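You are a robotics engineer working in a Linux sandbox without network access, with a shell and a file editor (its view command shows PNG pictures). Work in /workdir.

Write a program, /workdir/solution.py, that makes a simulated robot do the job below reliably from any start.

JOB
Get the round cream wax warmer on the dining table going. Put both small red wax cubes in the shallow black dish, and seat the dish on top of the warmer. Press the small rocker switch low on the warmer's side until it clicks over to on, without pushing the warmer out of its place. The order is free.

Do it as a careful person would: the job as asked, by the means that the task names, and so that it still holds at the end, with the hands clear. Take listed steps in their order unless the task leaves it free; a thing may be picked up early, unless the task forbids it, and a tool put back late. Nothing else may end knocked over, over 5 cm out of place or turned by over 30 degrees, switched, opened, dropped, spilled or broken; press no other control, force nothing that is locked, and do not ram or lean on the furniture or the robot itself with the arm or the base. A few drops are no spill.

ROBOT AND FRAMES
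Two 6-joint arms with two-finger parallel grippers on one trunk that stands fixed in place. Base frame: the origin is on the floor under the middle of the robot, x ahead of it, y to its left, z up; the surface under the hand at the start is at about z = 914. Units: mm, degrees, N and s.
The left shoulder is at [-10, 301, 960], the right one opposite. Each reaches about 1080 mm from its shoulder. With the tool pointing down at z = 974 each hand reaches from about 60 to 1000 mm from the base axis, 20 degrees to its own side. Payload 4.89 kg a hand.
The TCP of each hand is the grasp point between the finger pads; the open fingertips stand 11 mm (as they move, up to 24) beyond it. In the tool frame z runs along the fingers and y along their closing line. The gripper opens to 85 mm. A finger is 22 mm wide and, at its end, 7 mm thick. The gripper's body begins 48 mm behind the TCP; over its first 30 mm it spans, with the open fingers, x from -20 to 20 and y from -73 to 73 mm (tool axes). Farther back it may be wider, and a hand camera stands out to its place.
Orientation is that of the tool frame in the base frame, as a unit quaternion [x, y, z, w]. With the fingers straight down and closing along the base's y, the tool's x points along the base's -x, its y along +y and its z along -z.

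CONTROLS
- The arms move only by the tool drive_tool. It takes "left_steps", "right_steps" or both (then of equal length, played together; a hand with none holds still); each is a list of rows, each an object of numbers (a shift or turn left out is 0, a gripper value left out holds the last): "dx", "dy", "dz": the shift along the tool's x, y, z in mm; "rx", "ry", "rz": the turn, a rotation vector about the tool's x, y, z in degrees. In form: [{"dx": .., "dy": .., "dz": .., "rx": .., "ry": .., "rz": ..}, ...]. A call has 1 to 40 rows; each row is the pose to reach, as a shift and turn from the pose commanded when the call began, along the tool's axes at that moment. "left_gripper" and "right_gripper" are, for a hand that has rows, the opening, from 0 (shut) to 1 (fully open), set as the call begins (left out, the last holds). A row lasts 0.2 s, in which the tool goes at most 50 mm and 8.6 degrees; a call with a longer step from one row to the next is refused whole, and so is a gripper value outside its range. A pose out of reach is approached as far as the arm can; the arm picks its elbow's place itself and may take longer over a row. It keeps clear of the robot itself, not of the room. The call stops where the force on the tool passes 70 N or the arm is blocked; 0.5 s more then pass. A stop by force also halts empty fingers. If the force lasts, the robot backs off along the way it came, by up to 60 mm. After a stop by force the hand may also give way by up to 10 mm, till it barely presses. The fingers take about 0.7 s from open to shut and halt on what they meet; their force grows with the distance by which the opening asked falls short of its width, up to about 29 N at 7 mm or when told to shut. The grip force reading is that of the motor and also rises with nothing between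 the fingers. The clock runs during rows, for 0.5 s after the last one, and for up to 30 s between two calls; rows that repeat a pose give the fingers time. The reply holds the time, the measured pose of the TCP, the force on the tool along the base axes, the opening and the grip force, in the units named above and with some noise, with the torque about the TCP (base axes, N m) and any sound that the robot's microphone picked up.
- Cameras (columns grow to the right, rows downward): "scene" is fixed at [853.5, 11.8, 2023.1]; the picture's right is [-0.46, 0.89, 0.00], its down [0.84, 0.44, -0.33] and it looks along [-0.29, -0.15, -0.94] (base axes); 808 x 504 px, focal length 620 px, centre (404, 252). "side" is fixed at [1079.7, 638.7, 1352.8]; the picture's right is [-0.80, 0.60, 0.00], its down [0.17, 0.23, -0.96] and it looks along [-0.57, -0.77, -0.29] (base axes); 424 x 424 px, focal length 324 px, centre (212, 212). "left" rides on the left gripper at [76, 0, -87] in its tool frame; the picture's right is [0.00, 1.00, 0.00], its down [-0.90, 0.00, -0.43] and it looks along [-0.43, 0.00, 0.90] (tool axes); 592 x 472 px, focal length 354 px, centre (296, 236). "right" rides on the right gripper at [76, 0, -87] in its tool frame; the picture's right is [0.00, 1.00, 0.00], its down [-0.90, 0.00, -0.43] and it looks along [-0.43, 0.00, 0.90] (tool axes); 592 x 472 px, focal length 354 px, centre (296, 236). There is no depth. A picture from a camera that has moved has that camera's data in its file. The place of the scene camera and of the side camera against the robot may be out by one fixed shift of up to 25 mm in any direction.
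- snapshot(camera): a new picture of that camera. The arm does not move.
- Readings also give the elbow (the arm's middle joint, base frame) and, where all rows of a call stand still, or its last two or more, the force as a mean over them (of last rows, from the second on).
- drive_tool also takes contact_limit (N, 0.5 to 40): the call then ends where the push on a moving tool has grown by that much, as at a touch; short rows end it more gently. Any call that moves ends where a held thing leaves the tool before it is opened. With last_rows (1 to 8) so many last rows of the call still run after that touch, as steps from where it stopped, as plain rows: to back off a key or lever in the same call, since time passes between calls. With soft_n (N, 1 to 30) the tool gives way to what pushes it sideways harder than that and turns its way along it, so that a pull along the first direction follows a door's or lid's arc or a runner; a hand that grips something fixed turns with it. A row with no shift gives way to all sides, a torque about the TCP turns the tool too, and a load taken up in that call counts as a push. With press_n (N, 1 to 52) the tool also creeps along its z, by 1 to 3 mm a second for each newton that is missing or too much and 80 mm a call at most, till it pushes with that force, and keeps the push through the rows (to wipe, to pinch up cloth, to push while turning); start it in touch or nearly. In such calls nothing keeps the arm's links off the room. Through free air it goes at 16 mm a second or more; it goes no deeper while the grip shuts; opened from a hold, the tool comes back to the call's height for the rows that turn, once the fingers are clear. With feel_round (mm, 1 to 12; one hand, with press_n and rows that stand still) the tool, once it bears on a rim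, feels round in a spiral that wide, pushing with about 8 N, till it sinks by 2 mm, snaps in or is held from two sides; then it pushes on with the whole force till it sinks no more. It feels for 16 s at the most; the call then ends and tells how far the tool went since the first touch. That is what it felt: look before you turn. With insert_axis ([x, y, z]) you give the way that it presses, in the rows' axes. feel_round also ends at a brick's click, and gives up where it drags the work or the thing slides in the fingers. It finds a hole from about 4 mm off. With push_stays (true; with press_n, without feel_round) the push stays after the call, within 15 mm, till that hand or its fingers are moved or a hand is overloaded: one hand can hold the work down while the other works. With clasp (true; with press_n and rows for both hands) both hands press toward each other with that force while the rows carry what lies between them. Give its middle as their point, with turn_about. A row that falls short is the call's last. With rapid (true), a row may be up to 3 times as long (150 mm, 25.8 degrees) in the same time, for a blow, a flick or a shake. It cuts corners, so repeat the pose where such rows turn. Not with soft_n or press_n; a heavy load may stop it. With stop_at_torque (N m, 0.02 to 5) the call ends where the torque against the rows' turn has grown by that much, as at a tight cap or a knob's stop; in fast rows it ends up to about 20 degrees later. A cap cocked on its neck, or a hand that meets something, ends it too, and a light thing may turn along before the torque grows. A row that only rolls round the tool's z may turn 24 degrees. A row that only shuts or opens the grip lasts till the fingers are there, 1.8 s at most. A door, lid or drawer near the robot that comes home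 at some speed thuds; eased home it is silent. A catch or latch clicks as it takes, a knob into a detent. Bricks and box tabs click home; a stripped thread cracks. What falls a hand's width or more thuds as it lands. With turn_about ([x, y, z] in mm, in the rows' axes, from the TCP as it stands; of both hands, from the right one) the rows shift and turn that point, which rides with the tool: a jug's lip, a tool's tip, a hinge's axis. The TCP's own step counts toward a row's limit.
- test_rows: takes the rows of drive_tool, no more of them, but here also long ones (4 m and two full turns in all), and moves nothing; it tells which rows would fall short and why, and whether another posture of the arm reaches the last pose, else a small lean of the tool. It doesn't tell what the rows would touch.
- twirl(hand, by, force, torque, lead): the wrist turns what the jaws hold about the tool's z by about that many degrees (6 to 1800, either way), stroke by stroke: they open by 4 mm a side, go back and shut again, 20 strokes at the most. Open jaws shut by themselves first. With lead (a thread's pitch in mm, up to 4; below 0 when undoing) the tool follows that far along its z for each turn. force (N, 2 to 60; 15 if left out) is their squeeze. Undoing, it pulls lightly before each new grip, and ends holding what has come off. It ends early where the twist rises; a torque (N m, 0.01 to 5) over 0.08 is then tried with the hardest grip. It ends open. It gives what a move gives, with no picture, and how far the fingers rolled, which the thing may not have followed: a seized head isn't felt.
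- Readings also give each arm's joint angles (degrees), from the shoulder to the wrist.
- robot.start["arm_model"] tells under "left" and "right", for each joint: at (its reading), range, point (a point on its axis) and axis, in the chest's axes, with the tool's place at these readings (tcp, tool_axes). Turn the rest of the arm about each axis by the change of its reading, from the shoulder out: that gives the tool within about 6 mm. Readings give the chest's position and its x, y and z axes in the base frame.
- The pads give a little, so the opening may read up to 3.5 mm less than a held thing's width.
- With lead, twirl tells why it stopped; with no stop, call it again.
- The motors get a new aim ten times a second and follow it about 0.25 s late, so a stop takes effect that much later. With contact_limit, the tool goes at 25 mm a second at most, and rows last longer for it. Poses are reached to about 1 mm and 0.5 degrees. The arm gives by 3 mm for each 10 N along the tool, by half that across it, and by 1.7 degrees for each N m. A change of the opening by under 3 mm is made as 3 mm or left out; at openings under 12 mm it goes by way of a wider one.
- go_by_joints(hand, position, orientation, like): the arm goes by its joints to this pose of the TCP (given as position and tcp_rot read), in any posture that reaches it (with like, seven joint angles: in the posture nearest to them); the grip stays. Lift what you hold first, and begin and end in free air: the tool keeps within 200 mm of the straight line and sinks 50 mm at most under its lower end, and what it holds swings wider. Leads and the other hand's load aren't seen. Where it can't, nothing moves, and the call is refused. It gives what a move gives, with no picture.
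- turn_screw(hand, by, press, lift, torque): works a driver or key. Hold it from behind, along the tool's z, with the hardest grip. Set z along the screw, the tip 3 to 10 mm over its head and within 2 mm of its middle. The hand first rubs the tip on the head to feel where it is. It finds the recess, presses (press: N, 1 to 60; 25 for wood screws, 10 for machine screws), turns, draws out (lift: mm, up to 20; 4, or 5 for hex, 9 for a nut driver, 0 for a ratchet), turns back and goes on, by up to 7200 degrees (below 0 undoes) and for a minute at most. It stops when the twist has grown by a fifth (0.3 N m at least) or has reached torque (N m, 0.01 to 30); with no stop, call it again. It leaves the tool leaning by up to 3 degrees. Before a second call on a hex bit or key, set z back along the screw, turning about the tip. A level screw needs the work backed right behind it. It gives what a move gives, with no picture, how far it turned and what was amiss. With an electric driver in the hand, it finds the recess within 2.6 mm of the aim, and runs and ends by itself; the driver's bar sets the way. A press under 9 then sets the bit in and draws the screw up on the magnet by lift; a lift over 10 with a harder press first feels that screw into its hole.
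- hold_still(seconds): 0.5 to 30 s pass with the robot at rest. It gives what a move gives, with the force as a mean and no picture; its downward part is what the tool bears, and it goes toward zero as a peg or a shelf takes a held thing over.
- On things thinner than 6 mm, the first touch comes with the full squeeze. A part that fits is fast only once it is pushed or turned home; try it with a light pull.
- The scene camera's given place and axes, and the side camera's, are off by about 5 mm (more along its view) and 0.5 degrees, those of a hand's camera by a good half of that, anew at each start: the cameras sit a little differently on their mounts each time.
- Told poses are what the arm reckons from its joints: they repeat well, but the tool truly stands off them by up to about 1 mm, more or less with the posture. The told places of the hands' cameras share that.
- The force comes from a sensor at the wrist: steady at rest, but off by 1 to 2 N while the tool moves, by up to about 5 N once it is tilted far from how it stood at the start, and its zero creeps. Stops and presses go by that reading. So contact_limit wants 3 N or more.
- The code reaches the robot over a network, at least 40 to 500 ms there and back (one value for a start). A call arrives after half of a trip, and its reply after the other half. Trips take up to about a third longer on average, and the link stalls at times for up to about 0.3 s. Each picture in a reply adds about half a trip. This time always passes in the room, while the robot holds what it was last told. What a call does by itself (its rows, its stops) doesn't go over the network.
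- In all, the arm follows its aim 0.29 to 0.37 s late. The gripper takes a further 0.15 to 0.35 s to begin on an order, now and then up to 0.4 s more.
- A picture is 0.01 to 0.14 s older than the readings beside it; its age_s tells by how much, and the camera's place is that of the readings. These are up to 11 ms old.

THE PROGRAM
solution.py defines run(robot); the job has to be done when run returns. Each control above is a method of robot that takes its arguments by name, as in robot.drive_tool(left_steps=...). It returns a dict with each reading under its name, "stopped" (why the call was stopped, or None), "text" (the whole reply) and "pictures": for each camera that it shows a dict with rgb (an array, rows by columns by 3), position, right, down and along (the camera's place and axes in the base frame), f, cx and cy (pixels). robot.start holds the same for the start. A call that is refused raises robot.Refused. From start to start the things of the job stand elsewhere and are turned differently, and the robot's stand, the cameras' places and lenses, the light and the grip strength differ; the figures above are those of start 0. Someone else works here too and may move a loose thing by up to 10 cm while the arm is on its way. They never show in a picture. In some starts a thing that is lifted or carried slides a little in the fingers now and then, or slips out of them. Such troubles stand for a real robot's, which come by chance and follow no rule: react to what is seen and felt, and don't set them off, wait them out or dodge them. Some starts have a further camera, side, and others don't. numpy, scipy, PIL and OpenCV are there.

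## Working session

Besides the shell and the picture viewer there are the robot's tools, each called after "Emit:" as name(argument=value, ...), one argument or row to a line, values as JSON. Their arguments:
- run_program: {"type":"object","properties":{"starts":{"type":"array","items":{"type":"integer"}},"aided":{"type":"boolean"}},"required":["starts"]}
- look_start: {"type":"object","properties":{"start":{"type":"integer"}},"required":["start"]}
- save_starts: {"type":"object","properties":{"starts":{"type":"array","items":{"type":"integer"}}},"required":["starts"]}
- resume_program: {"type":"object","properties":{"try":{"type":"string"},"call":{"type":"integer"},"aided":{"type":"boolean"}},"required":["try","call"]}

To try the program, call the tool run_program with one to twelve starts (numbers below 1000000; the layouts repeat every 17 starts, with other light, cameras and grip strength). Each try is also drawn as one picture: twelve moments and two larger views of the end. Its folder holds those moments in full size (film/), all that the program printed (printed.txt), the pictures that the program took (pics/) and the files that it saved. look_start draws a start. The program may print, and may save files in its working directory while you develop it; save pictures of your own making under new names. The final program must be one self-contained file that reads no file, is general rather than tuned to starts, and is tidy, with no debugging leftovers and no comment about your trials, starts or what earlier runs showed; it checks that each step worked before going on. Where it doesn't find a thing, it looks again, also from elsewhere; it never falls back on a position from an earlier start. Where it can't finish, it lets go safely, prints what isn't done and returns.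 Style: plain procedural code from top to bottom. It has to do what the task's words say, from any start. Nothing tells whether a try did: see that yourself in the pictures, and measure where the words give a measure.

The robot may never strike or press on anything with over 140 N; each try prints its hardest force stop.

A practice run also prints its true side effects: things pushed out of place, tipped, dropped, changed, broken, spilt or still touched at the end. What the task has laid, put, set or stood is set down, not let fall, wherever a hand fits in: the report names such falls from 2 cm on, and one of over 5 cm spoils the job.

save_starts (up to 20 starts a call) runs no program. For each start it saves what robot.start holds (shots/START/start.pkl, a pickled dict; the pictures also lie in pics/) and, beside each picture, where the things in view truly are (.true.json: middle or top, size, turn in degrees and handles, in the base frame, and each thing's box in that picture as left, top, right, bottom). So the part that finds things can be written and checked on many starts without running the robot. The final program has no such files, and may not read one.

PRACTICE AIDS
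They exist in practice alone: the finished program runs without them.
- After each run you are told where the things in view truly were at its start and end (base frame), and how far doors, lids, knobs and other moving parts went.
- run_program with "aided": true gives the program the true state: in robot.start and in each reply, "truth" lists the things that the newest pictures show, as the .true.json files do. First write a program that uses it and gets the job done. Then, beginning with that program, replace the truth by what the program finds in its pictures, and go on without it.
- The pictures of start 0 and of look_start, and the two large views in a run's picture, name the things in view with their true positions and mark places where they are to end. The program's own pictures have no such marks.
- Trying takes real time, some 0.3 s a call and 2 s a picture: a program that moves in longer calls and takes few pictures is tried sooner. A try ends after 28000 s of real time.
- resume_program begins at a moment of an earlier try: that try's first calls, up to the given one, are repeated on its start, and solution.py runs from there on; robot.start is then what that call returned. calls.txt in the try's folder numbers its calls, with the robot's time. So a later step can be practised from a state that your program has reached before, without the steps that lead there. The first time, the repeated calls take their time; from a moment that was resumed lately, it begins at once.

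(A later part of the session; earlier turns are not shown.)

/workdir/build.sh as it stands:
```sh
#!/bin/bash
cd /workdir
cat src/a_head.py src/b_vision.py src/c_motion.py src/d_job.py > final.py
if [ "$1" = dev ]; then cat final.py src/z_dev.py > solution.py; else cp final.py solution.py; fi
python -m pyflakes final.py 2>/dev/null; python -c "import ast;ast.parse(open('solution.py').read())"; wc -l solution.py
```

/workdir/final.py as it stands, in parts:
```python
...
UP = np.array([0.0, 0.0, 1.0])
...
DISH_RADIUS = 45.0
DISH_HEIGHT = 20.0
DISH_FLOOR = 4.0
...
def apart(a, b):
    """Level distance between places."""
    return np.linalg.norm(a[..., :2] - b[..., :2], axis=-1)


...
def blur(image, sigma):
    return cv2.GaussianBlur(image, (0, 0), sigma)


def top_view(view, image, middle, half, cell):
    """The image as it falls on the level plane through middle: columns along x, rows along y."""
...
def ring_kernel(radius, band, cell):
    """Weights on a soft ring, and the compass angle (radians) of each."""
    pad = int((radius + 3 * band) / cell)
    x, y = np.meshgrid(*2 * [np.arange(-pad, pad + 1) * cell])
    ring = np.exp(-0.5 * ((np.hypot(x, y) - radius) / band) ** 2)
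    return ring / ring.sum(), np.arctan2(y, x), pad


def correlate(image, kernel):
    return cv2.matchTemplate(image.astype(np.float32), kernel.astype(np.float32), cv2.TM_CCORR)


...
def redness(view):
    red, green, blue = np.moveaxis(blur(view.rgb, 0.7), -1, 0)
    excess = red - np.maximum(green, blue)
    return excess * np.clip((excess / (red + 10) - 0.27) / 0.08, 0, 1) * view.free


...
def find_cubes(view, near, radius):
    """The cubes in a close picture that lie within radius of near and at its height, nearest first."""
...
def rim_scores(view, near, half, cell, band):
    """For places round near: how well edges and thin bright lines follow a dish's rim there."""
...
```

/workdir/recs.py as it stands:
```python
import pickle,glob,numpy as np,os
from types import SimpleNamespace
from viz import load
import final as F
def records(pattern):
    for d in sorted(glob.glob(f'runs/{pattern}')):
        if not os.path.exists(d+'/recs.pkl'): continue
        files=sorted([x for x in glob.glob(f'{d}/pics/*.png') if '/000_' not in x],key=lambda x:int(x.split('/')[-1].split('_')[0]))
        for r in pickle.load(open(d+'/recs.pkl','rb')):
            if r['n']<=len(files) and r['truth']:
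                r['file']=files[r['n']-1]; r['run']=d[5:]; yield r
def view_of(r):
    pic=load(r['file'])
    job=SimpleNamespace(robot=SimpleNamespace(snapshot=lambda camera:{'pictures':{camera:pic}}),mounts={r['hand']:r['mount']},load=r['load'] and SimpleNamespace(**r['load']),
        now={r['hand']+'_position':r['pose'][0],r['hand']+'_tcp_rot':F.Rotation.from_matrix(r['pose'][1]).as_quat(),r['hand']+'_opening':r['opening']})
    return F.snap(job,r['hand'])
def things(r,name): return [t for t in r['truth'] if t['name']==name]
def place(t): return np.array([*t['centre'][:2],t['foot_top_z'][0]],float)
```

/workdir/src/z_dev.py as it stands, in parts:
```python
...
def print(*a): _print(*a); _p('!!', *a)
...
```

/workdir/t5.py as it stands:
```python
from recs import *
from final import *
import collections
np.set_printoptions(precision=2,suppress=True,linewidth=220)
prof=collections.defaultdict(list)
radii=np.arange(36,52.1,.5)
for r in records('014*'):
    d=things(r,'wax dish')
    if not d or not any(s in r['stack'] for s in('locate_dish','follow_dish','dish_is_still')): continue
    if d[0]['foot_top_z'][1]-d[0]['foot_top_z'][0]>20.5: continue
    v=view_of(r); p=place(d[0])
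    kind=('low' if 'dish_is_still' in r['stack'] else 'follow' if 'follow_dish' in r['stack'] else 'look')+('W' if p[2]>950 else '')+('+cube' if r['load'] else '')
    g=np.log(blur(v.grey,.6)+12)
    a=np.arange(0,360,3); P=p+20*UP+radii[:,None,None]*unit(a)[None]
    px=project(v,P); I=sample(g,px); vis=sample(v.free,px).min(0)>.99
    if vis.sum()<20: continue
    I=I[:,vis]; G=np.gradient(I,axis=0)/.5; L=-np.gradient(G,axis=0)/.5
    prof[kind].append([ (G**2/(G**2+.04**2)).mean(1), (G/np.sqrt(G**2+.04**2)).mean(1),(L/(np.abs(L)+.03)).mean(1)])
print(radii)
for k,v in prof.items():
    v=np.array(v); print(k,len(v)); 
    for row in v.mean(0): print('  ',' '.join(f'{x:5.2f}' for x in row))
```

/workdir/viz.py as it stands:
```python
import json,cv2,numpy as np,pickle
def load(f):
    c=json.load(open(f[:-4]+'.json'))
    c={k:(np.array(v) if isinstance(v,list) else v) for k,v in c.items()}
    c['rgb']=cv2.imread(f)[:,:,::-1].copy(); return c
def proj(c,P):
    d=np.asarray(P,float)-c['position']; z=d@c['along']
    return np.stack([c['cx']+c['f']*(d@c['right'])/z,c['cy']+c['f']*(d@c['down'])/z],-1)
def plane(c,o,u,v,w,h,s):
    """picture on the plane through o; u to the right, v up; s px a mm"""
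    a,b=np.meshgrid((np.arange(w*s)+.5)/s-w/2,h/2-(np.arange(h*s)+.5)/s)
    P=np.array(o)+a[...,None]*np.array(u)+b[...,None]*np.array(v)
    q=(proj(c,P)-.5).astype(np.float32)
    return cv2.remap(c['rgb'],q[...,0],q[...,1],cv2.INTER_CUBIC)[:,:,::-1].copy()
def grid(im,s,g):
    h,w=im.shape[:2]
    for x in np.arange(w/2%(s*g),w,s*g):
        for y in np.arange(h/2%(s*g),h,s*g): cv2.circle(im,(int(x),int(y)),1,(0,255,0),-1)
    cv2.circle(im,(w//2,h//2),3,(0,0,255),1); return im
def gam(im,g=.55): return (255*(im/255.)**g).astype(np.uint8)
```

```bash
cd /workdir && cat runs/014_start12/log.txt | cut -c1-220 | head -330
```

```text
   truth: cube [591, -30, 923] z[914, 932] y63; dish [865, -273, 924] z[914, 934] y-153; cube [760, -177, 923] z[914, 932] y-77; warmer [950, -480, 1022] z[977, 1067] y-170; warmer switch [889, -458, 1005] now -0
 fit_mount -> [-0.1  1.3  5.6 -0.  -0.1  0.1] (0.36s)
 fit_mount -> [ 0.9 -0.9  2.5 -0.3  0.1 -0.2] (0.24s)
#1 t=4.7 L n=16 at [ 369.5  399.1 1254.3] F [ 0.7  0.3 -1. ] op 85.3   
#2 t=6.7 R n=6 at [ 369.6 -398.7 1254. ] F [ 0.4 -0.1 -0.4] op 85.3   
>locate_warmer
  >park
  #3 PIC 1 scene
   red_blobs -> [[[598.1 -18.9 914. ], 25.49], [[ 763.6 -167.5  914. ], 25.61]] (0.01s)
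   red_blobs -> [[[598.1 -18.9 914. ], 25.49], [[ 763.6 -167.5  914. ], 25.61]] (0.01s)
   find_warmer -> [ 946.1 -471.5  981.5] (0.30s)
   spot_dishes -> [[ 866. -264.  914.], [338. -84. 914.]] (0.27s)
   cheapest -> [right, [ 898.  -439.9 1192.4  -33.3   24.     0. ]] (0.00s)
  #4 t=12.7 R n=21 at [ 898.6 -439.2 1193.8] F [ 0.  -0.3 -1. ] op 85.3   
  #5 PIC 2 right
   find_warmer -> [ 949.  -479.9  976.6] (0.15s)
>locate_dish
   cheapest -> [right, [ 880.2 -268.9 1034.   -19.1    0.     0. ]] (0.00s)
  #6 t=16.1 R n=10 at [ 878.7 -269.5 1033.3] F [ 0.3 -0.4 -0.2] op 85.3   
  #7 PIC 3 right
   find_dish -> [ 865.6 -273.5  914. ] (0.03s)
   find_cubes -> [] (0.00s)
   find_cubes -> [] (0.01s)
>locate_cube
   cheapest -> [right, [ 763.6 -167.5  940.6    0.     0.     0. ]] (0.00s)
   cheapest -> [right, [ 778.3 -170.2 1034.   -10.3    0.     0. ]] (0.00s)
  #8 t=18.9 R n=7 at [ 778.6 -170.4 1034.3] F [ 0.  -0.4 -0.4] op 85.3   
  #9 PIC 4 right
   find_cubes -> [<place=[ 760.1 -177.   914. ] yaw=14.00 score=0.98>] (0.13s)
 locate_cube -> <place=[ 760.1 -177.   914. ] yaw=14.00 score=0.98> (0.43s)
>take_cube
   cheapest -> [right, [ 760.1 -177.   940.6   14.     0.     0. ]] (0.00s)
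  #10 t=22.2 R n=9 at [ 760.3 -177.   985.7] F [ 0.2 -0.5 -0.1] op 46.4   
  #11 PIC 5 right
   find_cubes -> [<place=[ 759.6 -177.5  914. ] yaw=12.00 score=0.89>] (0.10s)
  #12 t=24.1 R n=3 at [ 759.4 -177.4  965.4] F [-0.3 -0.3 -0.1] op 46.4   
  #13 t=26.5 R n=8 at [ 759.5 -177.4  940.7] F [ 0.1 -0.7  0.4] op 46.1 c  
  #14 PIC 6 right
   find_cubes -> [<place=[ 758.8 -177.5  914. ] yaw=14.00 score=0.93>] (0.06s)
  >grip
    #15 t=28.7 R n=2 at [ 759.5 -177.4  940.7] F [ 0.3 -0.6  0.5] op 24.1   
       truth: cube [760, -177, 923] z[914, 932] y-78
    #16 t=30.4 R n=4 at [ 759.7 -177.6  972.7] F [-0.3 -0.5 -0.4] op 24.1   
       truth: cube [760, -177, 955] z[946, 964] y-78
>put_in_dish
   cheapest -> [right, [ 850.8 -277.5  944.7   15.    -0.4   -0.1]] (0.00s)
!! Setback: the right arm has no clear way
>let_go
  >set_aside
     cheapest -> [right, [ 700.6 -119.7  940.7   25.1   -0.4   -0.1]] (0.00s)
    >lower
      #17 t=33.1 R n=7 at [ 700.7 -119.2  967. ] F [-0.2 -0.2 -0.6] op 24.1   
         truth: cube [701, -119, 949] z[940, 958] y-65
      #18 t=37.6 R n=22 at [ 700.2 -119.8  941. ] F [ 0.  -0.2  0.4] op 24.1 c stopped in row 19 (right hand): the force on the tool changed by as much as was asked; the 
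         truth: cube [701, -119, 923] z[914, 932] y-65
     lower -> 0.30 (0.03s)
    >release
      #19 t=39.3 R n=2 at [ 700.2 -119.8  941. ] F [0.4 0.1 0. ] op 32.8   
      #20 t=41.0 R n=4 at [ 700.5 -119.8  986.3] F [ 0.3 -0.2 -0.7] op 32.8   
>locate_dish
   cheapest -> [right, [ 880.4 -270.8 1034.    10.3    0.     0. ]] (0.00s)
  #21 t=44.1 R n=11 at [ 880.7 -270.6 1033.2] F [ 0.4 -0.5 -0.3] op 85.0   
  #22 PIC 7 right
   find_dish -> [ 863.8 -272.5  914. ] (0.03s)
   find_cubes -> [] (0.00s)
   find_cubes -> [] (0.01s)
>locate_cube
   cheapest -> [right, [ 699.6 -120.   940.6   25.     0.     0. ]] (0.00s)
   cheapest -> [right, [ 713.2 -113.7 1034.    25.1    0.     0. ]] (0.00s)
  #23 t=47.6 R n=10 at [ 713.  -113.1 1033.8] F [ 0.2 -0.8 -0.5] op 85.0   
  #24 PIC 8 right
   find_cubes -> [<place=[ 700.6 -119.3  914. ] yaw=25.00 score=0.94>, <place=[591.4 -30.5 914. ] yaw=63.00 score=0.77>] (0.18s)
 locate_cube -> <place=[ 700.6 -119.3  914. ] yaw=25.00 score=0.94> (0.55s)
>take_cube
   cheapest -> [right, [ 700.6 -119.3  940.6   25.     0.     0. ]] (0.00s)
  #25 t=50.1 R n=4 at [ 700.4 -120.4  986.1] F [-0.6  0.2  0.1] op 46.1   
     truth: cube [732, -183, 923] z[914, 932] y-65
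  #26 PIC 9 right
   find_cubes -> [<place=[ 730.9 -182.8  914. ] yaw=25.00 score=0.90>] (0.14s)
   cheapest -> [right, [ 730.9 -182.8  940.6   25.     0.     0. ]] (0.00s)
  #27 t=52.7 R n=5 at [ 730.7 -182.7  986.2] F [-0.4  0.2 -0.9] op 46.1   
  #28 PIC 10 right
   find_cubes -> [<place=[ 731.4 -183.3  914. ] yaw=24.00 score=0.90>] (0.11s)
  #29 t=54.6 R n=3 at [ 731.7 -183.5  965. ] F [-0.2 -0.9  0.1] op 46.1   
  #30 t=57.1 R n=8 at [ 731.1 -182.9  941.1] F [-0.3 -0.3  0.4] op 46.1 c  
  #31 PIC 11 right
   find_cubes -> [<place=[ 730.6 -183.8  914. ] yaw=25.00 score=0.93>] (0.06s)
  >grip
    #32 t=59.3 R n=2 at [ 731.  -182.9  941.1] F [-0.9 -0.3  0.2] op 24.1   
       truth: cube [732, -182, 923] z[914, 932] y-67
    #33 t=61.0 R n=4 at [ 731.3 -183.   972.7] F [-0.1 -0.6 -0.7] op 24.1   
       truth: cube [732, -182, 955] z[946, 964] y-67
>put_in_dish
   cheapest -> [right, [ 849.  -275.8  945.1   15.    -0.     0.4]] (0.00s)
  #34 t=64.7 R n=13 at [ 907.  -260.4 1024.3] F [ 0.  -0.5 -0.2] op 24.1   
     truth: cube [907, -260, 1006] z[997, 1015] y-75
  #35 PIC 12 right
     truth: cube [907, -260, 1007] z[997, 1016] y-75
   find_dish -> [ 864.1 -272.9  914. ] (0.03s)
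   find_cubes -> [] (0.00s)
   find_cubes -> [] (0.01s)
   cheapest -> [right, [ 849.3 -276.2  945.1   15.    -0.     0.4]] (0.00s)
  >lower
    #36 t=67.3 R n=7 at [ 850.1 -276.2  971. ] F [ 0.4 -0.6  0.5] op 24.1   
       truth: cube [851, -276, 953] z[944, 962] y-76
    #37 t=71.9 R n=22 at [ 850. -276.  945.] F [-0.7 -0.2  1.3] op 24.1 c stopped in row 20 (right hand): the force on the tool changed by as much as was asked; the 
       truth: cube [851, -275, 927] z[918, 936] y-75
   lower -> -0.10 (0.03s)
  #38 PIC 13 right
   find_dish -> [ 864.5 -273.9  914. ] (0.01s)
  >release
    #39 t=73.9 R n=2 at [ 850.  -276.   945.1] F [-0.6 -0.4  0.7] op 32.8   
    #40 t=75.6 R n=4 at [ 849.2 -276.2  989.9] F [ 0.2 -0.3 -0.7] op 32.8   
>locate_dish
   cheapest -> [right, [ 878.9 -270.2 1034.    10.4    0.     0. ]] (0.00s)
  #41 t=77.2 R n=4 at [ 878.9 -270.2 1034.3] F [ 0.3 -0.3 -0.6] op 85.3   
  #42 PIC 14 right
   find_dish -> [ 863.7 -272.6  914. ] (0.03s)
   find_cubes -> [<place=[ 850.9 -275.6  918. ] yaw=14.00 score=0.95>] (0.10s)
   find_cubes -> [<place=[ 852.2 -275.1  914. ] yaw=14.00 score=0.93>] (0.14s)
>locate_cube
   cheapest -> [right, [591.4 -30.5 940.6  63.    0.    0. ]] (0.00s)
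   cheapest -> [right, [ 606.3  -28.9 1034.     6.2    0.     0. ]] (0.00s)
  #43 t=82.0 R n=15 at [ 606.7  -29.3 1033.2] F [ 0.4 -0.5  0.4] op 85.3   
  #44 PIC 15 right
   find_cubes -> [<place=[591.6 -30.  914. ] yaw=63.00 score=0.98>] (0.11s)
 locate_cube -> <place=[591.6 -30.  914. ] yaw=63.00 score=0.98> (0.47s)
>take_cube
   cheapest -> [right, [591.6 -30.  940.6  63.    0.    0. ]] (0.00s)
  #45 t=87.0 R n=17 at [592.  -29.4 985.6] F [-0.3  0.2  0.8] op 46.4   
  #46 PIC 16 right
   find_cubes -> [<place=[590.4 -31.  914. ] yaw=62.00 score=0.87>] (0.13s)
  #47 t=89.0 R n=3 at [589.9 -31.5 965.6] F [ 0.2 -0.9  0.2] op 46.4   
  #48 t=91.7 R n=8 at [590.8 -31.  940.9] F [ 0.1 -0.4  0.7] op 46.4 c  
  #49 PIC 17 right
   find_cubes -> [<place=[590.1 -31.5 914. ] yaw=63.00 score=0.89>] (0.10s)
  >grip
    #50 t=93.9 R n=2 at [590.8 -31.1 940.9] F [0.6 0.1 0.6] op 24.1   
       truth: cube [591, -30, 923] z[914, 932] y62
    #51 t=95.5 R n=4 at [590.3 -30.8 972.7] F [ 0.2 -0.7 -0.8] op 24.1   
       truth: cube [591, -30, 955] z[946, 964] y62
>put_in_dish
   cheapest -> [right, [ 880.  -268.6  944.9   15.    -0.1    0.1]] (0.00s)
  #52 t=101.3 R n=24 at [ 907.8 -261.3 1023. ] F [ 0.3 -0.3 -0.4] op 24.1   
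     truth: cube [908, -261, 1005] z[996, 1015] y15
  #53 PIC 18 right
     truth: cube [908, -260, 1005] z[996, 1015] y15
   find_dish -> [ 864.  -272.3  914. ] (0.04s)
   find_cubes -> [<place=[ 850.5 -275.6  918. ] yaw=15.00 score=0.95>] (0.12s)
   find_cubes -> [<place=[ 851.  -275.3  914. ] yaw=15.00 score=0.93>] (0.14s)
   cheapest -> [right, [ 880.3 -268.3  944.9   15.    -0.1    0.1]] (0.00s)
  >lower
    #54 t=104.1 R n=6 at [ 879.9 -268.1  971.4] F [ 0.5 -0.1 -0.3] op 24.1   
       truth: cube [880, -268, 954] z[945, 963] y15
    #55 t=109.0 R n=23 at [ 880.2 -268.4  945. ] F [ 0.  -0.3  0.9] op 24.1 c stopped in row 21 (right hand): the force on the tool changed by as much as was asked; the 
       truth: cube [880, -268, 927] z[918, 936] y15
   lower -> 0.10 (0.03s)
  #56 PIC 19 right
   find_dish -> [ 864.4 -274.   914. ] (0.01s)
  >release
    #57 t=111.0 R n=2 at [ 880.1 -268.4  945.1] F [ 0.4 -0.7  0.3] op 32.8   
    #58 t=112.7 R n=4 at [ 880.2 -268.5  989.9] F [ 0.3 -0.7 -0.4] op 32.8   
>locate_dish
   cheapest -> [right, [ 878.8 -269.6 1034.    10.4    0.     0. ]] (0.00s)
  #59 t=115.1 R n=4 at [ 878.9 -269.  1033.9] F [ 0.2 -0.3 -0.6] op 85.3   
  #60 PIC 20 right
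   find_dish -> [ 865.7 -274.8  914. ] (0.04s)
   find_cubes -> [<place=[ 850.9 -275.6  918. ] yaw=15.00 score=0.88>, <place=[ 880.9 -268.1  918. ] yaw=14.00 score=0.70>] (0.18s)
   find_cubes -> [<place=[ 852.2 -275.3  914. ] yaw=14.00 score=0.87>, <place=[ 882.7 -267.6  914. ] yaw=15.00 score=0.74>] (0.22s)
>take_dish
   cheapest -> [right, [ 857.7 -320.4  943.9  350.     0.    15. ]] (0.00s)
  #61 t=118.7 R n=9 at [ 855.6 -332.2  986.6] F [ 0.1 -0.3  0.2] op 18.0   
  #62 PIC 21 right
   find_dish -> [ 864.6 -273.1  914. ] (0.03s)
   find_cubes -> [<place=[ 850.3 -275.4  918. ] yaw=15.00 score=0.62>] (0.21s)
   find_cubes -> [<place=[ 852.8 -272.9  914. ] yaw=14.00 score=0.68>, <place=[ 892.1 -262.4  914. ] yaw=18.00 score=0.50>] (0.26s)
   cheapest -> [right, [ 856.6 -227.5  943.9   10.     0.   -15. ]] (0.00s)
  #63 t=122.8 R n=12 at [ 855.2 -220.9  986.9] F [ 0.7 -0.8  0. ] op 18.0   
  #64 t=124.2 R n=3 at [ 855.2 -220.7  968.3] F [ 0.4 -0.2 -0.7] op 18.0   
  #65 t=127.1 R n=10 at [ 857.1 -228.   944.1] F [-0.3 -0.1 -0.3] op 18.0 c  
  #66 PIC 22 right
   find_dish -> [ 864.3 -272.7  914. ] (0.01s)
  >grip
    #67 t=129.2 R n=2 at [ 857.1 -227.9  943.7] F [ 0.  -0.3 -0.5] op 6.5   
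       truth: cube [881, -268, 930] z[920, 940] y16; dish [865, -273, 927] z[912, 943] y-153; cube [851, -276, 930] z[920, 940] y-75
    #68 t=130.9 R n=4 at [ 856.9 -227.8  976.1] F [ 0.7 -0.9 -2.2] op 6.5   
       truth: cube [881, -268, 963] z[952, 973] y16; dish [865, -273, 960] z[945, 975] y-153; cube [851, -276, 963] z[953, 973] y-75
>seat_dish
   cheapest -> [right, [ 909.5 -456.8 1096.7   60.    -0.   -15.1]] (0.00s)
  >lower
    #69 t=134.1 R n=11 at [ 869.7 -284.7 1122.5] F [-0.1 -0.2 -1.7] op 6.5   
       truth: cube [901, -319, 1109] z[1099, 1119] y28; dish [887, -327, 1106] z[1091, 1121] y-140; cube [874, -333, 1109] z[1099, 1119] y-62
    #70 t=136.7 R n=9 at [ 896.4 -399.5 1123.3] F [ 0.   0.2 -1.8] op 6.5   
       truth: cube [940, -417, 1110] z[1100, 1120] y53; dish [931, -431, 1108] z[1092, 1123] y-115; cube [921, -442, 1110] z[1100, 1121] y-37
    #71 t=138.8 R n=6 at [ 910.  -457.1 1122.2] F [-0.2 -0.4 -1.5] op 6.5   
       truth: cube [956, -465, 1108] z[1098, 1119] y66; dish [950, -480, 1106] z[1091, 1121] y-103; cube [943, -493, 1109] z[1099, 1119] y-25
    #72 t=143.6 R n=22 at [ 909.4 -457.2 1096.4] F [0.  0.1 0.2] op 6.5 c stopped in row 21 (right hand): the force on the tool changed by as much as was asked; the 
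       truth: cube [956, -465, 1083] z[1073, 1093] y66; dish [950, -480, 1080] z[1065, 1095] y-103; cube [942, -493, 1083] z[1073, 1093] y-25
   lower -> -0.28 (0.07s)
  #73 PIC 23 right
   find_dish -> [ 958.8 -479.4 1066.6] (0.01s)
  >lower
    #74 t=145.6 R n=4 at [ 900.  -459.  1122.6] F [ 0.3 -0.2 -2.7] op 6.5   
       truth: cube [946, -467, 1109] z[1099, 1119] y66; dish [940, -482, 1106] z[1091, 1122] y-103; cube [933, -495, 1109] z[1099, 1119] y-25
    #75 t=150.4 R n=22 at [ 900.  -458.8 1096.2] F [ 0.6 -0.7 -0.3] op 6.5 c stopped in row 21 (right hand): the force on the tool changed by as much as was asked; the 
       truth: cube [947, -467, 1083] z[1073, 1093] y66; dish [941, -482, 1080] z[1065, 1096] y-103; cube [933, -495, 1083] z[1073, 1093] y-25
   lower -> -0.48 (0.03s)
  #76 PIC 24 right
   find_dish -> [ 950.2 -481.1 1066.6] (0.01s)
  >release
    #77 t=152.4 R n=2 at [ 900.  -458.8 1096.2] F [ 0.6 -0.3 -0.7] op 18.0   
       truth: cube [947, -466, 1080] z[1071, 1089] y66; dish [940, -482, 1077] z[1067, 1087] y-103; cube [933, -495, 1080] z[1071, 1089] y-25
    #78 t=154.1 R n=4 at [ 889.6 -452.9 1139.4] F [ 0.2 -0.7 -1.3] op 18.0   
>locate_dish
   cheapest -> [right, [ 910.5 -462.3 1182.3  -34.    24.     0. ]] (0.00s)
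  #79 t=160.4 R n=27 at [ 910.7 -462.6 1182.4] F [ 0.4 -0.9 -1.4] op 85.3   
  #80 PIC 25 right
   find_dish -> [ 939.3 -482.2 1066.6] (0.02s)
   find_cubes -> [<place=[ 932.8 -494.9 1070.6] yaw=65.00 score=0.83>, <place=[ 946.6 -466.7 1070.6] yaw=66.00 score=0.83>] (0.22s)
>take_dish
   cheapest -> [right, [ 899.2 -459.  1096.5   60.     0.   -15. ]] (0.00s)
  #81 t=167.3 R n=27 at [ 889.9 -453.6 1140.3] F [ 0.4 -0.6 -0.6] op 17.6   
  #82 PIC 26 right
   find_dish -> [ 939.1 -481.7 1066.6] (0.02s)
   find_cubes -> [<place=[ 932.9 -495.2 1070.6] yaw=65.00 score=0.67>, <place=[ 947.1 -466.7 1070.6] yaw=64.00 score=0.54>] (0.19s)
   cheapest -> [right, [ 899.  -458.5 1096.5   60.     0.   -15. ]] (0.00s)
  #83 t=169.4 R n=3 at [ 892.7 -455.3 1120. ] F [ 0.9 -0.7 -0.8] op 17.6   
  #84 t=172.1 R n=9 at [ 899.2 -458.6 1096.9] F [ 0.3 -0.8 -0.8] op 17.6 c  
  #85 PIC 27 right
   find_dish -> [ 937.4 -484.1 1066.6] (0.01s)
  >grip
    #86 t=174.0 R n=2 at [ 899.2 -458.7 1096.4] F [ 0.4 -0.6 -0.7] op 6.5   
       truth: cube [946, -466, 1083] z[1073, 1093] y67; dish [940, -481, 1080] z[1065, 1096] y-103; cube [932, -495, 1083] z[1073, 1093] y-24
    #87 t=175.7 R n=4 at [ 899.1 -458.3 1129.2] F [ 0.7 -0.9 -1.6] op 6.5   
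       truth: cube [946, -466, 1116] z[1105, 1126] y67; dish [939, -481, 1113] z[1098, 1128] y-103; cube [932, -494, 1116] z[1106, 1126] y-24
>seat_dish
   cheapest -> [right, [ 909.5 -458.7 1096.9   60.     0.2  -15.1]] (0.00s)
  >lower
    #88 t=177.2 R n=3 at [ 909.3 -458.6 1122.7] F [ 0.7 -0.7 -2. ] op 6.5   
       truth: cube [956, -466, 1109] z[1099, 1120] y67; dish [950, -482, 1107] z[1091, 1123] y-103; cube [943, -495, 1110] z[1100, 1120] y-24
    #89 t=182.1 R n=22 at [ 909.8 -458.6 1096.2] F [ 0.6 -0.9  0.2] op 6.5 c stopped in row 21 (right hand): the force on the tool changed by as much as was asked; the 
       truth: cube [957, -466, 1083] z[1072, 1093] y67; dish [950, -481, 1080] z[1065, 1095] y-103; cube [943, -494, 1083] z[1073, 1093] y-24
   lower -> -0.70 (0.03s)
  #90 PIC 28 right
   find_dish -> [ 958.2 -480.7 1066.6] (0.01s)
  >lower
    #91 t=184.1 R n=4 at [ 900.6 -459.8 1122.3] F [ 0.9 -0.3 -2.3] op 6.5   
       truth: cube [947, -467, 1109] z[1099, 1119] y67; dish [941, -483, 1106] z[1091, 1122] y-103; cube [934, -496, 1109] z[1099, 1119] y-24; warmer [950, -481, 1022] z[977, 1067] y-170
    #92 t=189.1 R n=22 at [ 900.7 -459.6 1095.9] F [ 0.6 -0.8  0.2] op 6.5 c stopped in row 21 (right hand): the force on the tool changed by as much as was asked; the 
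       truth: cube [948, -467, 1083] z[1072, 1093] y67; cube [934, -495, 1083] z[1073, 1093] y-24
   lower -> -1.00 (0.03s)
  #93 PIC 29 right
   find_dish -> [ 950.  -481.9 1066.5] (0.01s)
  >release
    #94 t=191.0 R n=2 at [ 900.7 -459.5 1096. ] F [ 0.6 -0.5 -0.2] op 18.0   
       truth: cube [948, -468, 1080] z[1071, 1089] y66; dish [941, -482, 1077] z[1067, 1087] y-103; cube [934, -496, 1080] z[1071, 1089] y-25
    #95 t=192.7 R n=4 at [ 890.6 -453.5 1138.9] F [ 0.8 -1.1 -1.6] op 18.0   
>locate_dish
   cheapest -> [right, [ 911.6 -463.1 1182.3  -34.1   24.     0. ]] (0.00s)
  #96 t=199.0 R n=27 at [ 911.  -463.1 1182.9] F [ 0.2 -0.9 -1.7] op 85.3   
  #97 PIC 30 right
   find_dish -> [ 940.5 -483.  1066.5] (0.02s)
   find_cubes -> [<place=[ 933.7 -495.8 1070.5] yaw=65.00 score=0.83>, <place=[ 947.7 -467.8 1070.5] yaw=65.00 score=0.83>] (0.21s)
>take_dish
   cheapest -> [right, [ 900.4 -459.8 1096.5   60.     0.   -15. ]] (0.00s)
  #98 t=205.9 R n=27 at [ 891.  -454.1 1139.5] F [ 0.6 -0.8 -0.5] op 18.0   
  #99 PIC 31 right
   find_dish -> [ 939.6 -482.5 1066.5] (0.02s)
   find_cubes -> [<place=[ 933.6 -496.3 1070.5] yaw=65.00 score=0.68>, <place=[ 947.8 -468.  1070.5] yaw=66.00 score=0.53>] (0.19s)
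   cheapest -> [right, [ 899.5 -459.3 1096.5   60.     0.   -15. ]] (0.00s)
  #100 t=207.9 R n=3 at [ 893.3 -456.  1121.1] F [ 0.5 -1.2 -0.7] op 18.0   
  #101 t=210.8 R n=10 at [ 899.6 -459.7 1096.6] F [ 0.3 -0.8 -0.8] op 18.0 c  
  #102 PIC 32 right
   find_dish -> [ 937.9 -484.9 1066.5] (0.01s)
  >grip
    #103 t=212.8 R n=2 at [ 899.6 -459.7 1096.2] F [ 0.5 -0.4 -0.4] op 6.5   
       truth: cube [946, -468, 1082] z[1072, 1092] y66; dish [940, -482, 1080] z[1065, 1094] y-104; cube [931, -495, 1082] z[1072, 1092] y-25
    #104 t=214.5 R n=4 at [ 899.5 -459.6 1128.4] F [ 1.2 -0.1 -1.9] op 6.5   
       truth: cube [947, -468, 1115] z[1105, 1125] y66; dish [940, -482, 1112] z[1098, 1127] y-104; cube [931, -495, 1115] z[1105, 1125] y-25
>seat_dish
   cheapest -> [right, [ 908.8 -459.1 1096.6   60.     0.1  -14.8]] (0.00s)
  >lower
    #105 t=215.9 R n=3 at [ 909.  -458.3 1122.4] F [ 0.3 -0.7 -1.4] op 6.5   
       truth: cube [956, -466, 1109] z[1099, 1119] y66; dish [949, -481, 1106] z[1092, 1121] y-104; cube [941, -494, 1109] z[1099, 1119] y-25
    #106 t=220.8 R n=22 at [ 909.  -459.4 1096.1] F [ 0.4 -0.9  0. ] op 6.5 c stopped in row 21 (right hand): the force on the tool changed by as much as was asked; the 
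       truth: cube [956, -467, 1082] z[1072, 1092] y66; dish [949, -482, 1080] z[1065, 1094] y-104; cube [941, -495, 1082] z[1072, 1092] y-25
   lower -> -0.50 (0.02s)
  #107 PIC 33 right
   find_dish -> [ 956.2 -481.3 1066.5] (0.01s)
  >lower
    #108 t=222.8 R n=4 at [ 901.5 -459.3 1122.4] F [ 0.4 -0.2 -2.8] op 6.5   
       truth: cube [948, -468, 1109] z[1099, 1119] y66; dish [942, -482, 1106] z[1092, 1120] y-104
    #109 t=227.5 R n=22 at [ 901.7 -459.3 1096. ] F [ 0.4 -0.7 -0.9] op 6.5 c stopped in row 20 (right hand): the force on the tool changed by as much as was asked; the 
       truth: cube [949, -468, 1082] z[1072, 1092] y66; dish [942, -483, 1080] z[1065, 1094] y-104; cube [933, -496, 1082] z[1072, 1092] y-25
   lower -> -0.60 (0.03s)
  #110 PIC 34 right
   find_dish -> [ 949.4 -482.2 1066.5] (0.01s)
  >release
    #111 t=229.3 R n=2 at [ 901.7 -459.2 1096.1] F [ 0.4 -0.8 -0.8] op 18.0   
       truth: cube [949, -468, 1080] z[1071, 1089] y66; dish [942, -482, 1077] z[1067, 1087] y-104; cube [933, -496, 1080] z[1071, 1089] y-25
    #112 t=230.9 R n=4 at [ 891.8 -454.5 1139.6] F [ 0.6 -1.  -1.1] op 18.0   
>locate_dish
   cheapest -> [right, [ 912.4 -462.7 1182.2  -34.1   24.     0. ]] (0.00s)
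  #113 t=237.2 R n=27 at [ 912.4 -462.3 1182.3] F [ 0.2 -1.1 -1.3] op 85.3   
  #114 PIC 35 right
   find_dish -> [ 941.3 -483.3 1066.5] (0.02s)
   find_cubes -> [<place=[ 933.5 -495.8 1070.5] yaw=65.00 score=0.82>, <place=[ 949.  -468.1 1070.5] yaw=65.00 score=0.82>] (0.20s)
>take_dish
   cheapest -> [right, [ 901.2 -460.1 1096.4   60.     0.   -15. ]] (0.00s)
  #115 t=244.1 R n=27 at [ 892.  -454.6 1139.1] F [ 0.6 -0.9 -1.3] op 18.4   
  #116 PIC 36 right
   find_dish -> [ 941.1 -482.1 1066.5] (0.02s)
   find_cubes -> [<place=[ 933.3 -496.1 1070.5] yaw=65.00 score=0.66>, <place=[ 949.3 -468.1 1070.5] yaw=65.00 score=0.51>] (0.20s)
   cheapest -> [right, [ 901.  -458.9 1096.4   60.     0.   -15. ]] (0.00s)
  #117 t=246.1 R n=3 at [ 894.9 -455.4 1120.8] F [ 0.6 -0.5 -0.4] op 18.4   
  #118 t=249.0 R n=10 at [ 900.6 -459.2 1096.7] F [ 0.9 -0.6 -0.7] op 18.4 c  
  #119 PIC 37 right
   find_dish -> [ 938.7 -484.5 1066.5] (0.01s)
  >grip
    #120 t=251.1 R n=2 at [ 900.8 -458.9 1096.2] F [ 0.9 -0.7 -0.5] op 6.5   
       truth: cube [948, -467, 1083] z[1073, 1093] y66; dish [941, -482, 1080] z[1065, 1094] y-104
    #121 t=252.8 R n=4 at [ 900.8 -459.  1129. ] F [ 0.1 -0.4 -2.1] op 6.5   
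       truth: cube [948, -467, 1116] z[1105, 1126] y66; dish [941, -482, 1113] z[1098, 1128] y-104; cube [933, -495, 1116] z[1106, 1126] y-24
>seat_dish
   cheapest -> [right, [ 908.7 -458.9 1096.7   60.    -0.   -15.2]] (0.00s)
  >lower
    #122 t=254.3 R n=3 at [ 908.6 -458.7 1122.2] F [ 0.4 -0.3 -2. ] op 6.5   
       truth: cube [956, -467, 1109] z[1099, 1119] y66; dish [949, -482, 1106] z[1092, 1121] y-104; cube [940, -495, 1109] z[1099, 1119] y-24
    #123 t=259.0 R n=22 at [ 908.8 -459.1 1095.9] F [-0.5 -1.2  0.1] op 6.5 c stopped in row 20 (right hand): the force on the tool changed by as much as was asked; the 
       truth: cube [956, -467, 1083] z[1072, 1093] y66; dish [949, -482, 1080] z[1065, 1095] y-104; cube [941, -495, 1083] z[1073, 1093] y-24
```

```bash
cd /workdir && ./build.sh dev && cat > t6.py <<'EOF'
from recs import *
from final import *
import collections,pickle,os
np.set_printoptions(precision=1,suppress=True,linewidth=220)
import sys
R=list(records(sys.argv[1] if len(sys.argv)>1 else '014*'))
errs=collections.defaultdict(list)
for r in R:
    d=things(r,'wax dish')
    if not d or not any(s in r['stack'] for s in('locate_dish','follow_dish','dish_is_still')): continue
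    if d[0]['foot_top_z'][1]-d[0]['foot_top_z'][0]>20.5: continue
    v=view_of(r); p=place(d[0])
    kind=('low' if 'dish_is_still' in r['stack'] else 'follow' if 'follow_dish' in r['stack'] else 'look')+('W' if p[2]>950 else '')+('+cube' if r['load'] else '')
    sc,pl=rim_scores(v,p,15 if kind.startswith('low') else 60,0.7,1.0)
    best=pl.reshape(-1,3)[sc.argmax()]
    far=sc[apart(pl,best)>8].max()
    errs[kind].append((apart(best,p),sc.max(),far))
    if not kind.startswith('low'):
        cubes=[c for c in things(r,'wax cube') if apart(place(c),p)<35 and place(c)[2]<p[2]+8]
        f=find_cubes(v,best+DISH_FLOOR*UP,DISH_RADIUS-12)
        if len(f)!=len(cubes): print(r['run'],r['n'],kind,'cubes true',len(cubes),'found',[(c.place,round(c.score,2)) for c in f])
        else: errs['cubescore '+kind]+= [(min(apart(c.place,place(t)) for t in cubes),c.score,0) for c in f]
for k,v in errs.items():
    v=np.array(v)
    if len(v): print(k,len(v),'err mean %.1f max %.1f'%(v[:,0].mean(),v[:,0].max()),'score min %.2f mean %.2f'%(v[:,1].min(),v[:,1].mean()),'far max %.2f'%v[:,2].max())
EOF
python t6.py
```

```text
1240 solution.py
014_start10 23 follow cubes true 2 found [(array([ 783.2, -266.4,  918. ]), np.float64(0.63))]
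014_start12 21 follow cubes true 2 found [(array([ 850.3, -275.2,  918. ]), np.float64(0.63))]
014_start16 18 follow cubes true 2 found [(array([ 756.7, -274.1,  918. ]), np.float64(0.61))]
014_start7 21 follow cubes true 2 found [(array([ 519.8, -233.2,  918. ]), np.float64(0.62))]
look 38 err mean 1.2 max 2.3 score min 0.71 mean 0.80 far max 0.62
cubescore look 36 err mean 0.9 max 2.0 score min 0.69 mean 0.85 far max 0.00
follow+cube 22 err mean 1.4 max 2.6 score min 0.72 mean 0.80 far max 0.62
cubescore follow+cube 11 err mean 1.0 max 1.7 score min 0.70 mean 0.89 far max 0.00
low+cube 22 err mean 1.0 max 1.6 score min 0.62 mean 0.89 far max 0.55
follow 12 err mean 1.0 max 1.7 score min 0.78 mean 0.85 far max 0.58
low 12 err mean 1.1 max 1.8 score min 0.68 mean 0.79 far max 0.58
lookW 22 err mean 1.5 max 3.0 score min 0.81 mean 0.87 far max 0.72
cubescore lookW 44 err mean 0.9 max 2.7 score min 0.58 mean 0.79 far max 0.00
cubescore follow 14 err mean 1.2 max 2.1 score min 0.51 mean 0.61 far max 0.00
followW 11 err mean 1.9 max 2.9 score min 0.79 mean 0.90 far max 0.76
cubescore followW 22 err mean 0.9 max 2.5 score min 0.50 mean 0.67 far max 0.00
lowW 11 err mean 3.6 max 4.9 score min 0.84 mean 0.87 far max 0.54
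```

```bash
cd /workdir && python t5.py && cat > t7.py <<'EOF'
from recs import *
from final import *
import collections,pickle,os,sys
np.set_printoptions(precision=1,suppress=True,linewidth=220)
D=[]
for r in records(sys.argv[1] if len(sys.argv)>1 else '014*'):
    d=things(r,'wax dish')
    if not d or not any(s in r['stack'] for s in('locate_dish','follow_dish','dish_is_still','put_in_dish')): continue
    if d[0]['foot_top_z'][1]-d[0]['foot_top_z'][0]>20.5: continue
    v=view_of(r); p=place(d[0])
    kind=('low' if 'dish_is_still' in r['stack'] else 'follow' if 'follow_dish' in r['stack'] else 'look')+('W' if p[2]>950 else '')+('+cube' if r['load'] else '')
    D.append((kind,v,p))
def parts(view, near, half, cell, band, R1, R2):
    ring, angle, pad = ring_kernel(DISH_RADIUS, band, cell)
    x,y=np.meshgrid(*2*[np.arange(-pad,pad+1)*cell]); rr=np.hypot(x,y)
    def rk(R): k=np.exp(-.5*((rr-R)/band)**2); return k/k.sum()
    plane = near + DISH_HEIGHT * UP, half + pad * cell, cell
    flat, places = top_view(view, np.log(view.grey + 12), *plane)
    visible = cv2.erode(top_view(view, view.free * (blur(redness(view), 2.0) < 60), *plane)[0], np.ones((5, 5)))
    dy, dx = np.gradient(blur(flat, 0.9))
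    (dyy, dxy), dxx = np.gradient(dy), np.gradient(dx, axis=1)
    edge = (dx + 1j * dy) ** 2 / (dx ** 2 + dy ** 2 + 0.03 ** 2)
    bend = -(dxx - dyy + 2j * dxy) * (dxx + dyy < 0)
    field = (0.5 * edge + bend / (np.abs(bend) + 0.015)) * visible
    k=rk(R1)
    total = correlate(field.real, k * np.cos(2 * angle)) + correlate(field.imag, k * np.sin(2 * angle))
    w=visible/np.sqrt(dx**2+dy**2+.03**2); k2=rk(R2)
    s=correlate(dx*w,k2*np.cos(angle))+correlate(dy*w,k2*np.sin(angle))
    n=np.maximum(correlate(visible, ring), 0.4)
    return total/n, s/n, places[pad:-pad, pad:-pad] - DISH_HEIGHT * UP
for R1,R2 in ((45,43),(44.5,43),(44.5,43.5),(44,43)):
    P=[(k,p,parts(v,p,15 if k.startswith('low') else 100,.7,1.0,R1,R2)) for k,v,p in D]
    for w in (0,0.5,1):
        E=collections.defaultdict(list)
        for k,p,(a,b,pl) in P:
            sc=(a+w*b)/(1+w); best=pl.reshape(-1,3)[sc.argmax()]
            E[k].append((apart(best,p),sc.max(),sc[apart(pl,best)>8].max()))
        print(R1,R2,w,' | '.join('%s e%.1f/%.1f s%.2f f%.2f'%(k,*(lambda v:(v[:,0].mean(),v[:,0].max(),v[:,1].min(),v[:,2].max()))(np.array(v))) for k,v in E.items()))
EOF
python t7.py
```

```text
[36.  36.5 37.  37.5 38.  38.5 39.  39.5 40.  40.5 41.  41.5 42.  42.5 43.  43.5 44.  44.5 45.  45.5 46.  46.5 47.  47.5 48.  48.5 49.  49.5 50.  50.5 51.  51.5 52. ]
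look 38
    0.75  0.75  0.75  0.75  0.75  0.75  0.74  0.73  0.74  0.76  0.81  0.86  0.90  0.90  0.88  0.86  0.84  0.82  0.83  0.84  0.82  0.72  0.65  0.63  0.65  0.67  0.67  0.66  0.63  0.59  0.54  0.47  0.43
   -0.51 -0.51 -0.47 -0.40 -0.31 -0.22 -0.10  0.03  0.18  0.37  0.57  0.76  0.88  0.87  0.75  0.53  0.37  0.22  0.13 -0.02 -0.10  0.01  0.26  0.56  0.71  0.75  0.77  0.76  0.74  0.71  0.67  0.61  0.56
   -0.01 -0.02 -0.07 -0.13 -0.20 -0.28 -0.33 -0.36 -0.38 -0.42 -0.46 -0.40 -0.17  0.11  0.35  0.39  0.23  0.14  0.23  0.23  0.13 -0.12 -0.29 -0.26 -0.13  0.00  0.08  0.14  0.19  0.21  0.21  0.17  0.12
follow+cube 22
    0.88  0.87  0.86  0.84  0.79  0.73  0.66  0.63  0.65  0.73  0.83  0.90  0.95  0.94  0.90  0.87  0.86  0.83  0.82  0.85  0.83  0.75  0.70  0.70  0.72  0.73  0.73  0.70  0.64  0.58  0.51  0.43  0.40
   -0.76 -0.78 -0.79 -0.71 -0.56 -0.38 -0.15  0.06  0.28  0.54  0.74  0.90  0.97  0.95  0.84  0.65  0.43  0.18  0.10 -0.02 -0.01  0.15  0.45  0.67  0.77  0.81  0.81  0.80  0.76  0.71  0.64  0.57  0.50
    0.02 -0.02 -0.18 -0.39 -0.51 -0.50 -0.41 -0.39 -0.45 -0.53 -0.54 -0.41 -0.13  0.15  0.29  0.34  0.27  0.20  0.18  0.17  0.01 -0.14 -0.23 -0.20 -0.07  0.05  0.17  0.23  0.26  0.25  0.23  0.17  0.12
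low+cube 20
    0.68  0.65  0.68  0.70  0.71  0.72  0.72  0.69  0.67  0.67  0.64  0.68  0.75  0.80  0.84  0.88  0.91  0.90  0.85  0.84  0.77  0.71  0.63  0.59  0.59  0.59  0.57  0.54  0.50  0.44  0.38  0.35  0.36
   -0.13 -0.20 -0.26 -0.36 -0.41 -0.41 -0.38 -0.31 -0.20 -0.11 -0.02  0.15  0.39  0.57  0.69  0.76  0.81  0.68  0.38  0.05 -0.05  0.13  0.40  0.54  0.63  0.64  0.63  0.60  0.56  0.51  0.43  0.37  0.32
    0.08  0.11  0.15  0.13  0.05 -0.04 -0.14 -0.19 -0.20 -0.20 -0.26 -0.40 -0.42 -0.36 -0.26 -0.26 -0.04  0.27  0.48  0.37  0.08 -0.11 -0.15 -0.07 -0.03  0.03  0.08  0.15  0.17  0.17  0.18  0.10  0.04
follow 12
    0.67  0.67  0.67  0.66  0.67  0.67  0.64  0.65  0.65  0.66  0.65  0.68  0.73  0.80  0.84  0.85  0.84  0.80  0.81  0.86  0.84  0.77  0.68  0.60  0.57  0.56  0.57  0.56  0.53  0.49  0.47  0.46  0.45
    0.17  0.18  0.17  0.14  0.13  0.10  0.12  0.12  0.14  0.14  0.16  0.26  0.45  0.58  0.74  0.71  0.61  0.40  0.07 -0.20 -0.34 -0.30 -0.07  0.11  0.30  0.31  0.33  0.38  0.46  0.48  0.50  0.48  0.44
    0.02  0.03  0.02  0.04  0.04  0.03  0.00  0.01  0.00 -0.04 -0.14 -0.27 -0.36 -0.41 -0.18  0.06  0.26  0.36  0.41  0.28  0.11 -0.15 -0.32 -0.27 -0.13  0.00 -0.02 -0.04 -0.03  0.03  0.08  0.08  0.06
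low 12
    0.65  0.63  0.63  0.60  0.61  0.61  0.60  0.60  0.60  0.59  0.61  0.65  0.73  0.80  0.86  0.84  0.86  0.84  0.79  0.79  0.74  0.70  0.60  0.53  0.51  0.49  0.49  0.47  0.45  0.45  0.43  0.38  0.39
    0.01  0.03  0.04  0.03  0.04  0.08  0.10  0.11  0.14  0.19  0.24  0.34  0.46  0.62  0.69  0.56  0.45  0.34  0.15 -0.09 -0.24 -0.20  0.05  0.32  0.41  0.45  0.42  0.34  0.21  0.13  0.12  0.16  0.19
   -0.04 -0.03 -0.00 -0.01 -0.06 -0.05 -0.05 -0.09 -0.12 -0.12 -0.19 -0.31 -0.43 -0.39 -0.13  0.10  0.19  0.13  0.29  0.35  0.12 -0.11 -0.28 -0.20 -0.06  0.02  0.11  0.17  0.18  0.10 -0.01 -0.04 -0.03
lookW 22
    0.57  0.55  0.54  0.53  0.54  0.54  0.54  0.55  0.58  0.61  0.66  0.72  0.80  0.86  0.89  0.90  0.88  0.87  0.86  0.81  0.74  0.62  0.51  0.44  0.39  0.37  0.35  0.34  0.33  0.32  0.32  0.32  0.32
    0.03  0.03  0.04  0.05  0.05  0.06  0.07  0.08  0.10  0.17  0.27  0.44  0.65  0.77  0.83  0.81  0.73  0.64  0.62  0.60  0.48  0.34  0.22  0.17  0.14  0.14  0.14  0.12  0.08  0.05  0.03  0.04  0.06
    0.02  0.02  0.01 -0.00 -0.01 -0.01 -0.02 -0.03 -0.08 -0.17 -0.31 -0.44 -0.47 -0.35 -0.07  0.15  0.23  0.20  0.16  0.16  0.25  0.28  0.27  0.17  0.10  0.07  0.07  0.07  0.06  0.04  0.01 -0.00  0.00
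followW 11
    0.60  0.59  0.59  0.59  0.58  0.60  0.61  0.62  0.63  0.63  0.65  0.70  0.77  0.84  0.89  0.91  0.92  0.91  0.90  0.88  0.81  0.71  0.61  0.51  0.45  0.41  0.38  0.37  0.37  0.36  0.32  0.29  0.29
    0.06  0.07  0.08  0.09  0.12  0.10  0.09  0.06  0.05  0.07  0.15  0.31  0.50  0.71  0.78  0.78  0.74  0.54  0.33  0.25  0.25  0.27  0.28  0.24  0.18  0.09  0.02 -0.02  0.01  0.07  0.11  0.15  0.16
   -0.01 -0.02 -0.02 -0.01  0.01  0.04  0.06  0.06 -0.01 -0.09 -0.21 -0.39 -0.49 -0.42 -0.25  0.07  0.25  0.27  0.19  0.05 -0.10 -0.08  0.06  0.21  0.23  0.18  0.12  0.06  0.02 -0.00  0.01  0.02  0.02
lowW 11
    0.61  0.60  0.62  0.64  0.65  0.63  0.64  0.65  0.66  0.65  0.64  0.67  0.68  0.75  0.80  0.85  0.89  0.86  0.80  0.75  0.71  0.64  0.55  0.51  0.47  0.44  0.43  0.41  0.41  0.41  0.40  0.39  0.40
    0.09  0.09  0.06  0.09  0.12  0.13  0.15  0.20  0.23  0.23  0.32  0.38  0.43  0.49  0.61  0.64  0.66  0.57  0.31  0.13  0.08  0.16  0.27  0.30  0.30  0.25  0.22  0.19  0.16  0.12  0.07  0.05  0.07
    0.01  0.00  0.00 -0.06 -0.04 -0.03 -0.09 -0.13 -0.08 -0.12 -0.18 -0.26 -0.29 -0.39 -0.30 -0.13  0.04  0.26  0.40  0.21 -0.05 -0.17 -0.17  0.02  0.16  0.22  0.16  0.14  0.15  0.13  0.08  0.05  0.04
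45 43 0 look e1.2/2.3 s0.71 f0.61 | follow+cube e1.6/2.6 s0.72 f0.62 | low+cube e1.0/1.6 s0.62 f0.55 | follow e1.0/1.7 s0.78 f0.58 | low e1.1/1.8 s0.68 f0.58 | lookW e1.5/3.2 s0.80 f0.72 | followW e1.8/2.7 s0.80 f0.76 | lowW e3.6/4.9 s0.84 f0.54
45 43 0.5 look e1.1/2.3 s0.69 f0.59 | follow+cube e1.3/2.3 s0.68 f0.54 | low+cube e0.8/1.5 s0.56 f0.58 | follow e0.9/1.6 s0.70 f0.64 | low e0.9/1.8 s0.61 f0.61 | lookW e1.3/3.0 s0.73 f0.63 | followW e1.7/2.4 s0.78 f0.62 | lowW e3.5/4.5 s0.77 f0.48
45 43 1 look e1.2/2.3 s0.68 f0.60 | follow+cube e1.1/2.3 s0.69 f0.53 | low+cube e0.8/1.5 s0.54 f0.62 | follow e0.9/1.6 s0.68 f0.68 | low e2.2/16.4 s0.57 f0.63 | lookW e1.3/3.5 s0.72 f0.61 | followW e1.7/2.4 s0.77 f0.64 | lowW e3.6/4.5 s0.74 f0.50
44.5 43 0 look e1.3/2.2 s0.78 f0.65 | follow+cube e1.4/2.3 s0.75 f0.63 | low+cube e1.0/2.0 s0.60 f0.56 | follow e0.9/1.6 s0.70 f0.57 | low e0.9/1.8 s0.64 f0.58 | lookW e1.3/3.0 s0.72 f0.73 | followW e1.2/2.3 s0.78 f0.75 | lowW e4.1/5.1 s0.78 f0.55
44.5 43 0.5 look e1.2/2.2 s0.75 f0.63 | follow+cube e1.3/2.6 s0.74 f0.55 | low+cube e0.9/1.8 s0.55 f0.57 | follow e0.9/1.6 s0.67 f0.64 | low e0.9/1.8 s0.57 f0.62 | lookW e1.4/3.5 s0.69 f0.62 | followW e1.3/2.3 s0.76 f0.62 | lowW e3.9/5.1 s0.76 f0.50
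44.5 43 1 look e1.2/2.2 s0.72 f0.64 | follow+cube e1.3/2.6 s0.74 f0.54 | low+cube e0.9/1.8 s0.53 f0.62 | follow e0.9/1.5 s0.65 f0.67 | low e2.2/15.7 s0.55 f0.63 | lookW e1.3/3.5 s0.68 f0.64 | followW e1.3/2.1 s0.76 f0.63 | lowW e3.8/4.8 s0.74 f0.51
44.5 43.5 0 look e1.3/2.2 s0.78 f0.65 | follow+cube e1.4/2.3 s0.75 f0.63 | low+cube e1.0/2.0 s0.60 f0.56 | follow e0.9/1.6 s0.70 f0.57 | low e0.9/1.8 s0.64 f0.58 | lookW e1.3/3.0 s0.72 f0.73 | followW e1.2/2.3 s0.78 f0.75 | lowW e4.1/5.1 s0.78 f0.55
44.5 43.5 0.5 look e1.3/2.6 s0.69 f0.65 | follow+cube e1.5/2.6 s0.69 f0.57 | low+cube e0.9/1.5 s0.56 f0.61 | follow e1.0/1.7 s0.67 f0.65 | low e0.9/1.8 s0.59 f0.62 | lookW e1.4/3.5 s0.69 f0.64 | followW e1.3/2.1 s0.79 f0.62 | lowW e3.8/4.5 s0.75 f0.48
44.5 43.5 1 look e1.4/2.6 s0.65 f0.67 | follow+cube e1.5/2.6 s0.66 f0.58 | low+cube e0.8/1.2 s0.55 f0.64 | follow e1.0/1.7 s0.65 f0.68 | low e2.2/16.4 s0.57 f0.63 | lookW e1.3/3.5 s0.71 f0.67 | followW e1.5/2.1 s0.80 f0.64 | lowW e3.5/4.5 s0.73 f0.49
44 43 0 look e1.2/2.4 s0.84 f0.68 | follow+cube e1.1/2.0 s0.82 f0.67 | low+cube e1.3/2.7 s0.54 f0.60 | follow e0.7/1.5 s0.67 f0.56 | low e1.0/1.8 s0.57 f0.58 | lookW e1.3/3.5 s0.62 f0.70 | followW e1.2/2.2 s0.72 f0.73 | lowW e4.1/5.5 s0.74 f0.55
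44 43 0.5 look e1.1/2.2 s0.77 f0.60 | follow+cube e1.0/1.6 s0.79 f0.53 | low+cube e1.0/2.1 s0.51 f0.59 | follow e0.8/1.5 s0.65 f0.62 | low e0.9/1.8 s0.53 f0.62 | lookW e1.3/4.1 s0.62 f0.62 | followW e1.2/2.3 s0.72 f0.62 | lowW e4.0/5.1 s0.73 f0.51
44 43 1 look e1.1/2.2 s0.73 f0.61 | follow+cube e1.1/2.0 s0.78 f0.52 | low+cube e0.9/2.0 s0.50 f0.63 | follow e0.8/1.5 s0.64 f0.66 | low e2.1/15.7 s0.52 f0.61 | lookW e1.5/5.4 s0.64 f0.65 | followW e1.3/2.3 s0.73 f0.65 | lowW e3.9/5.1 s0.72 f0.52
```

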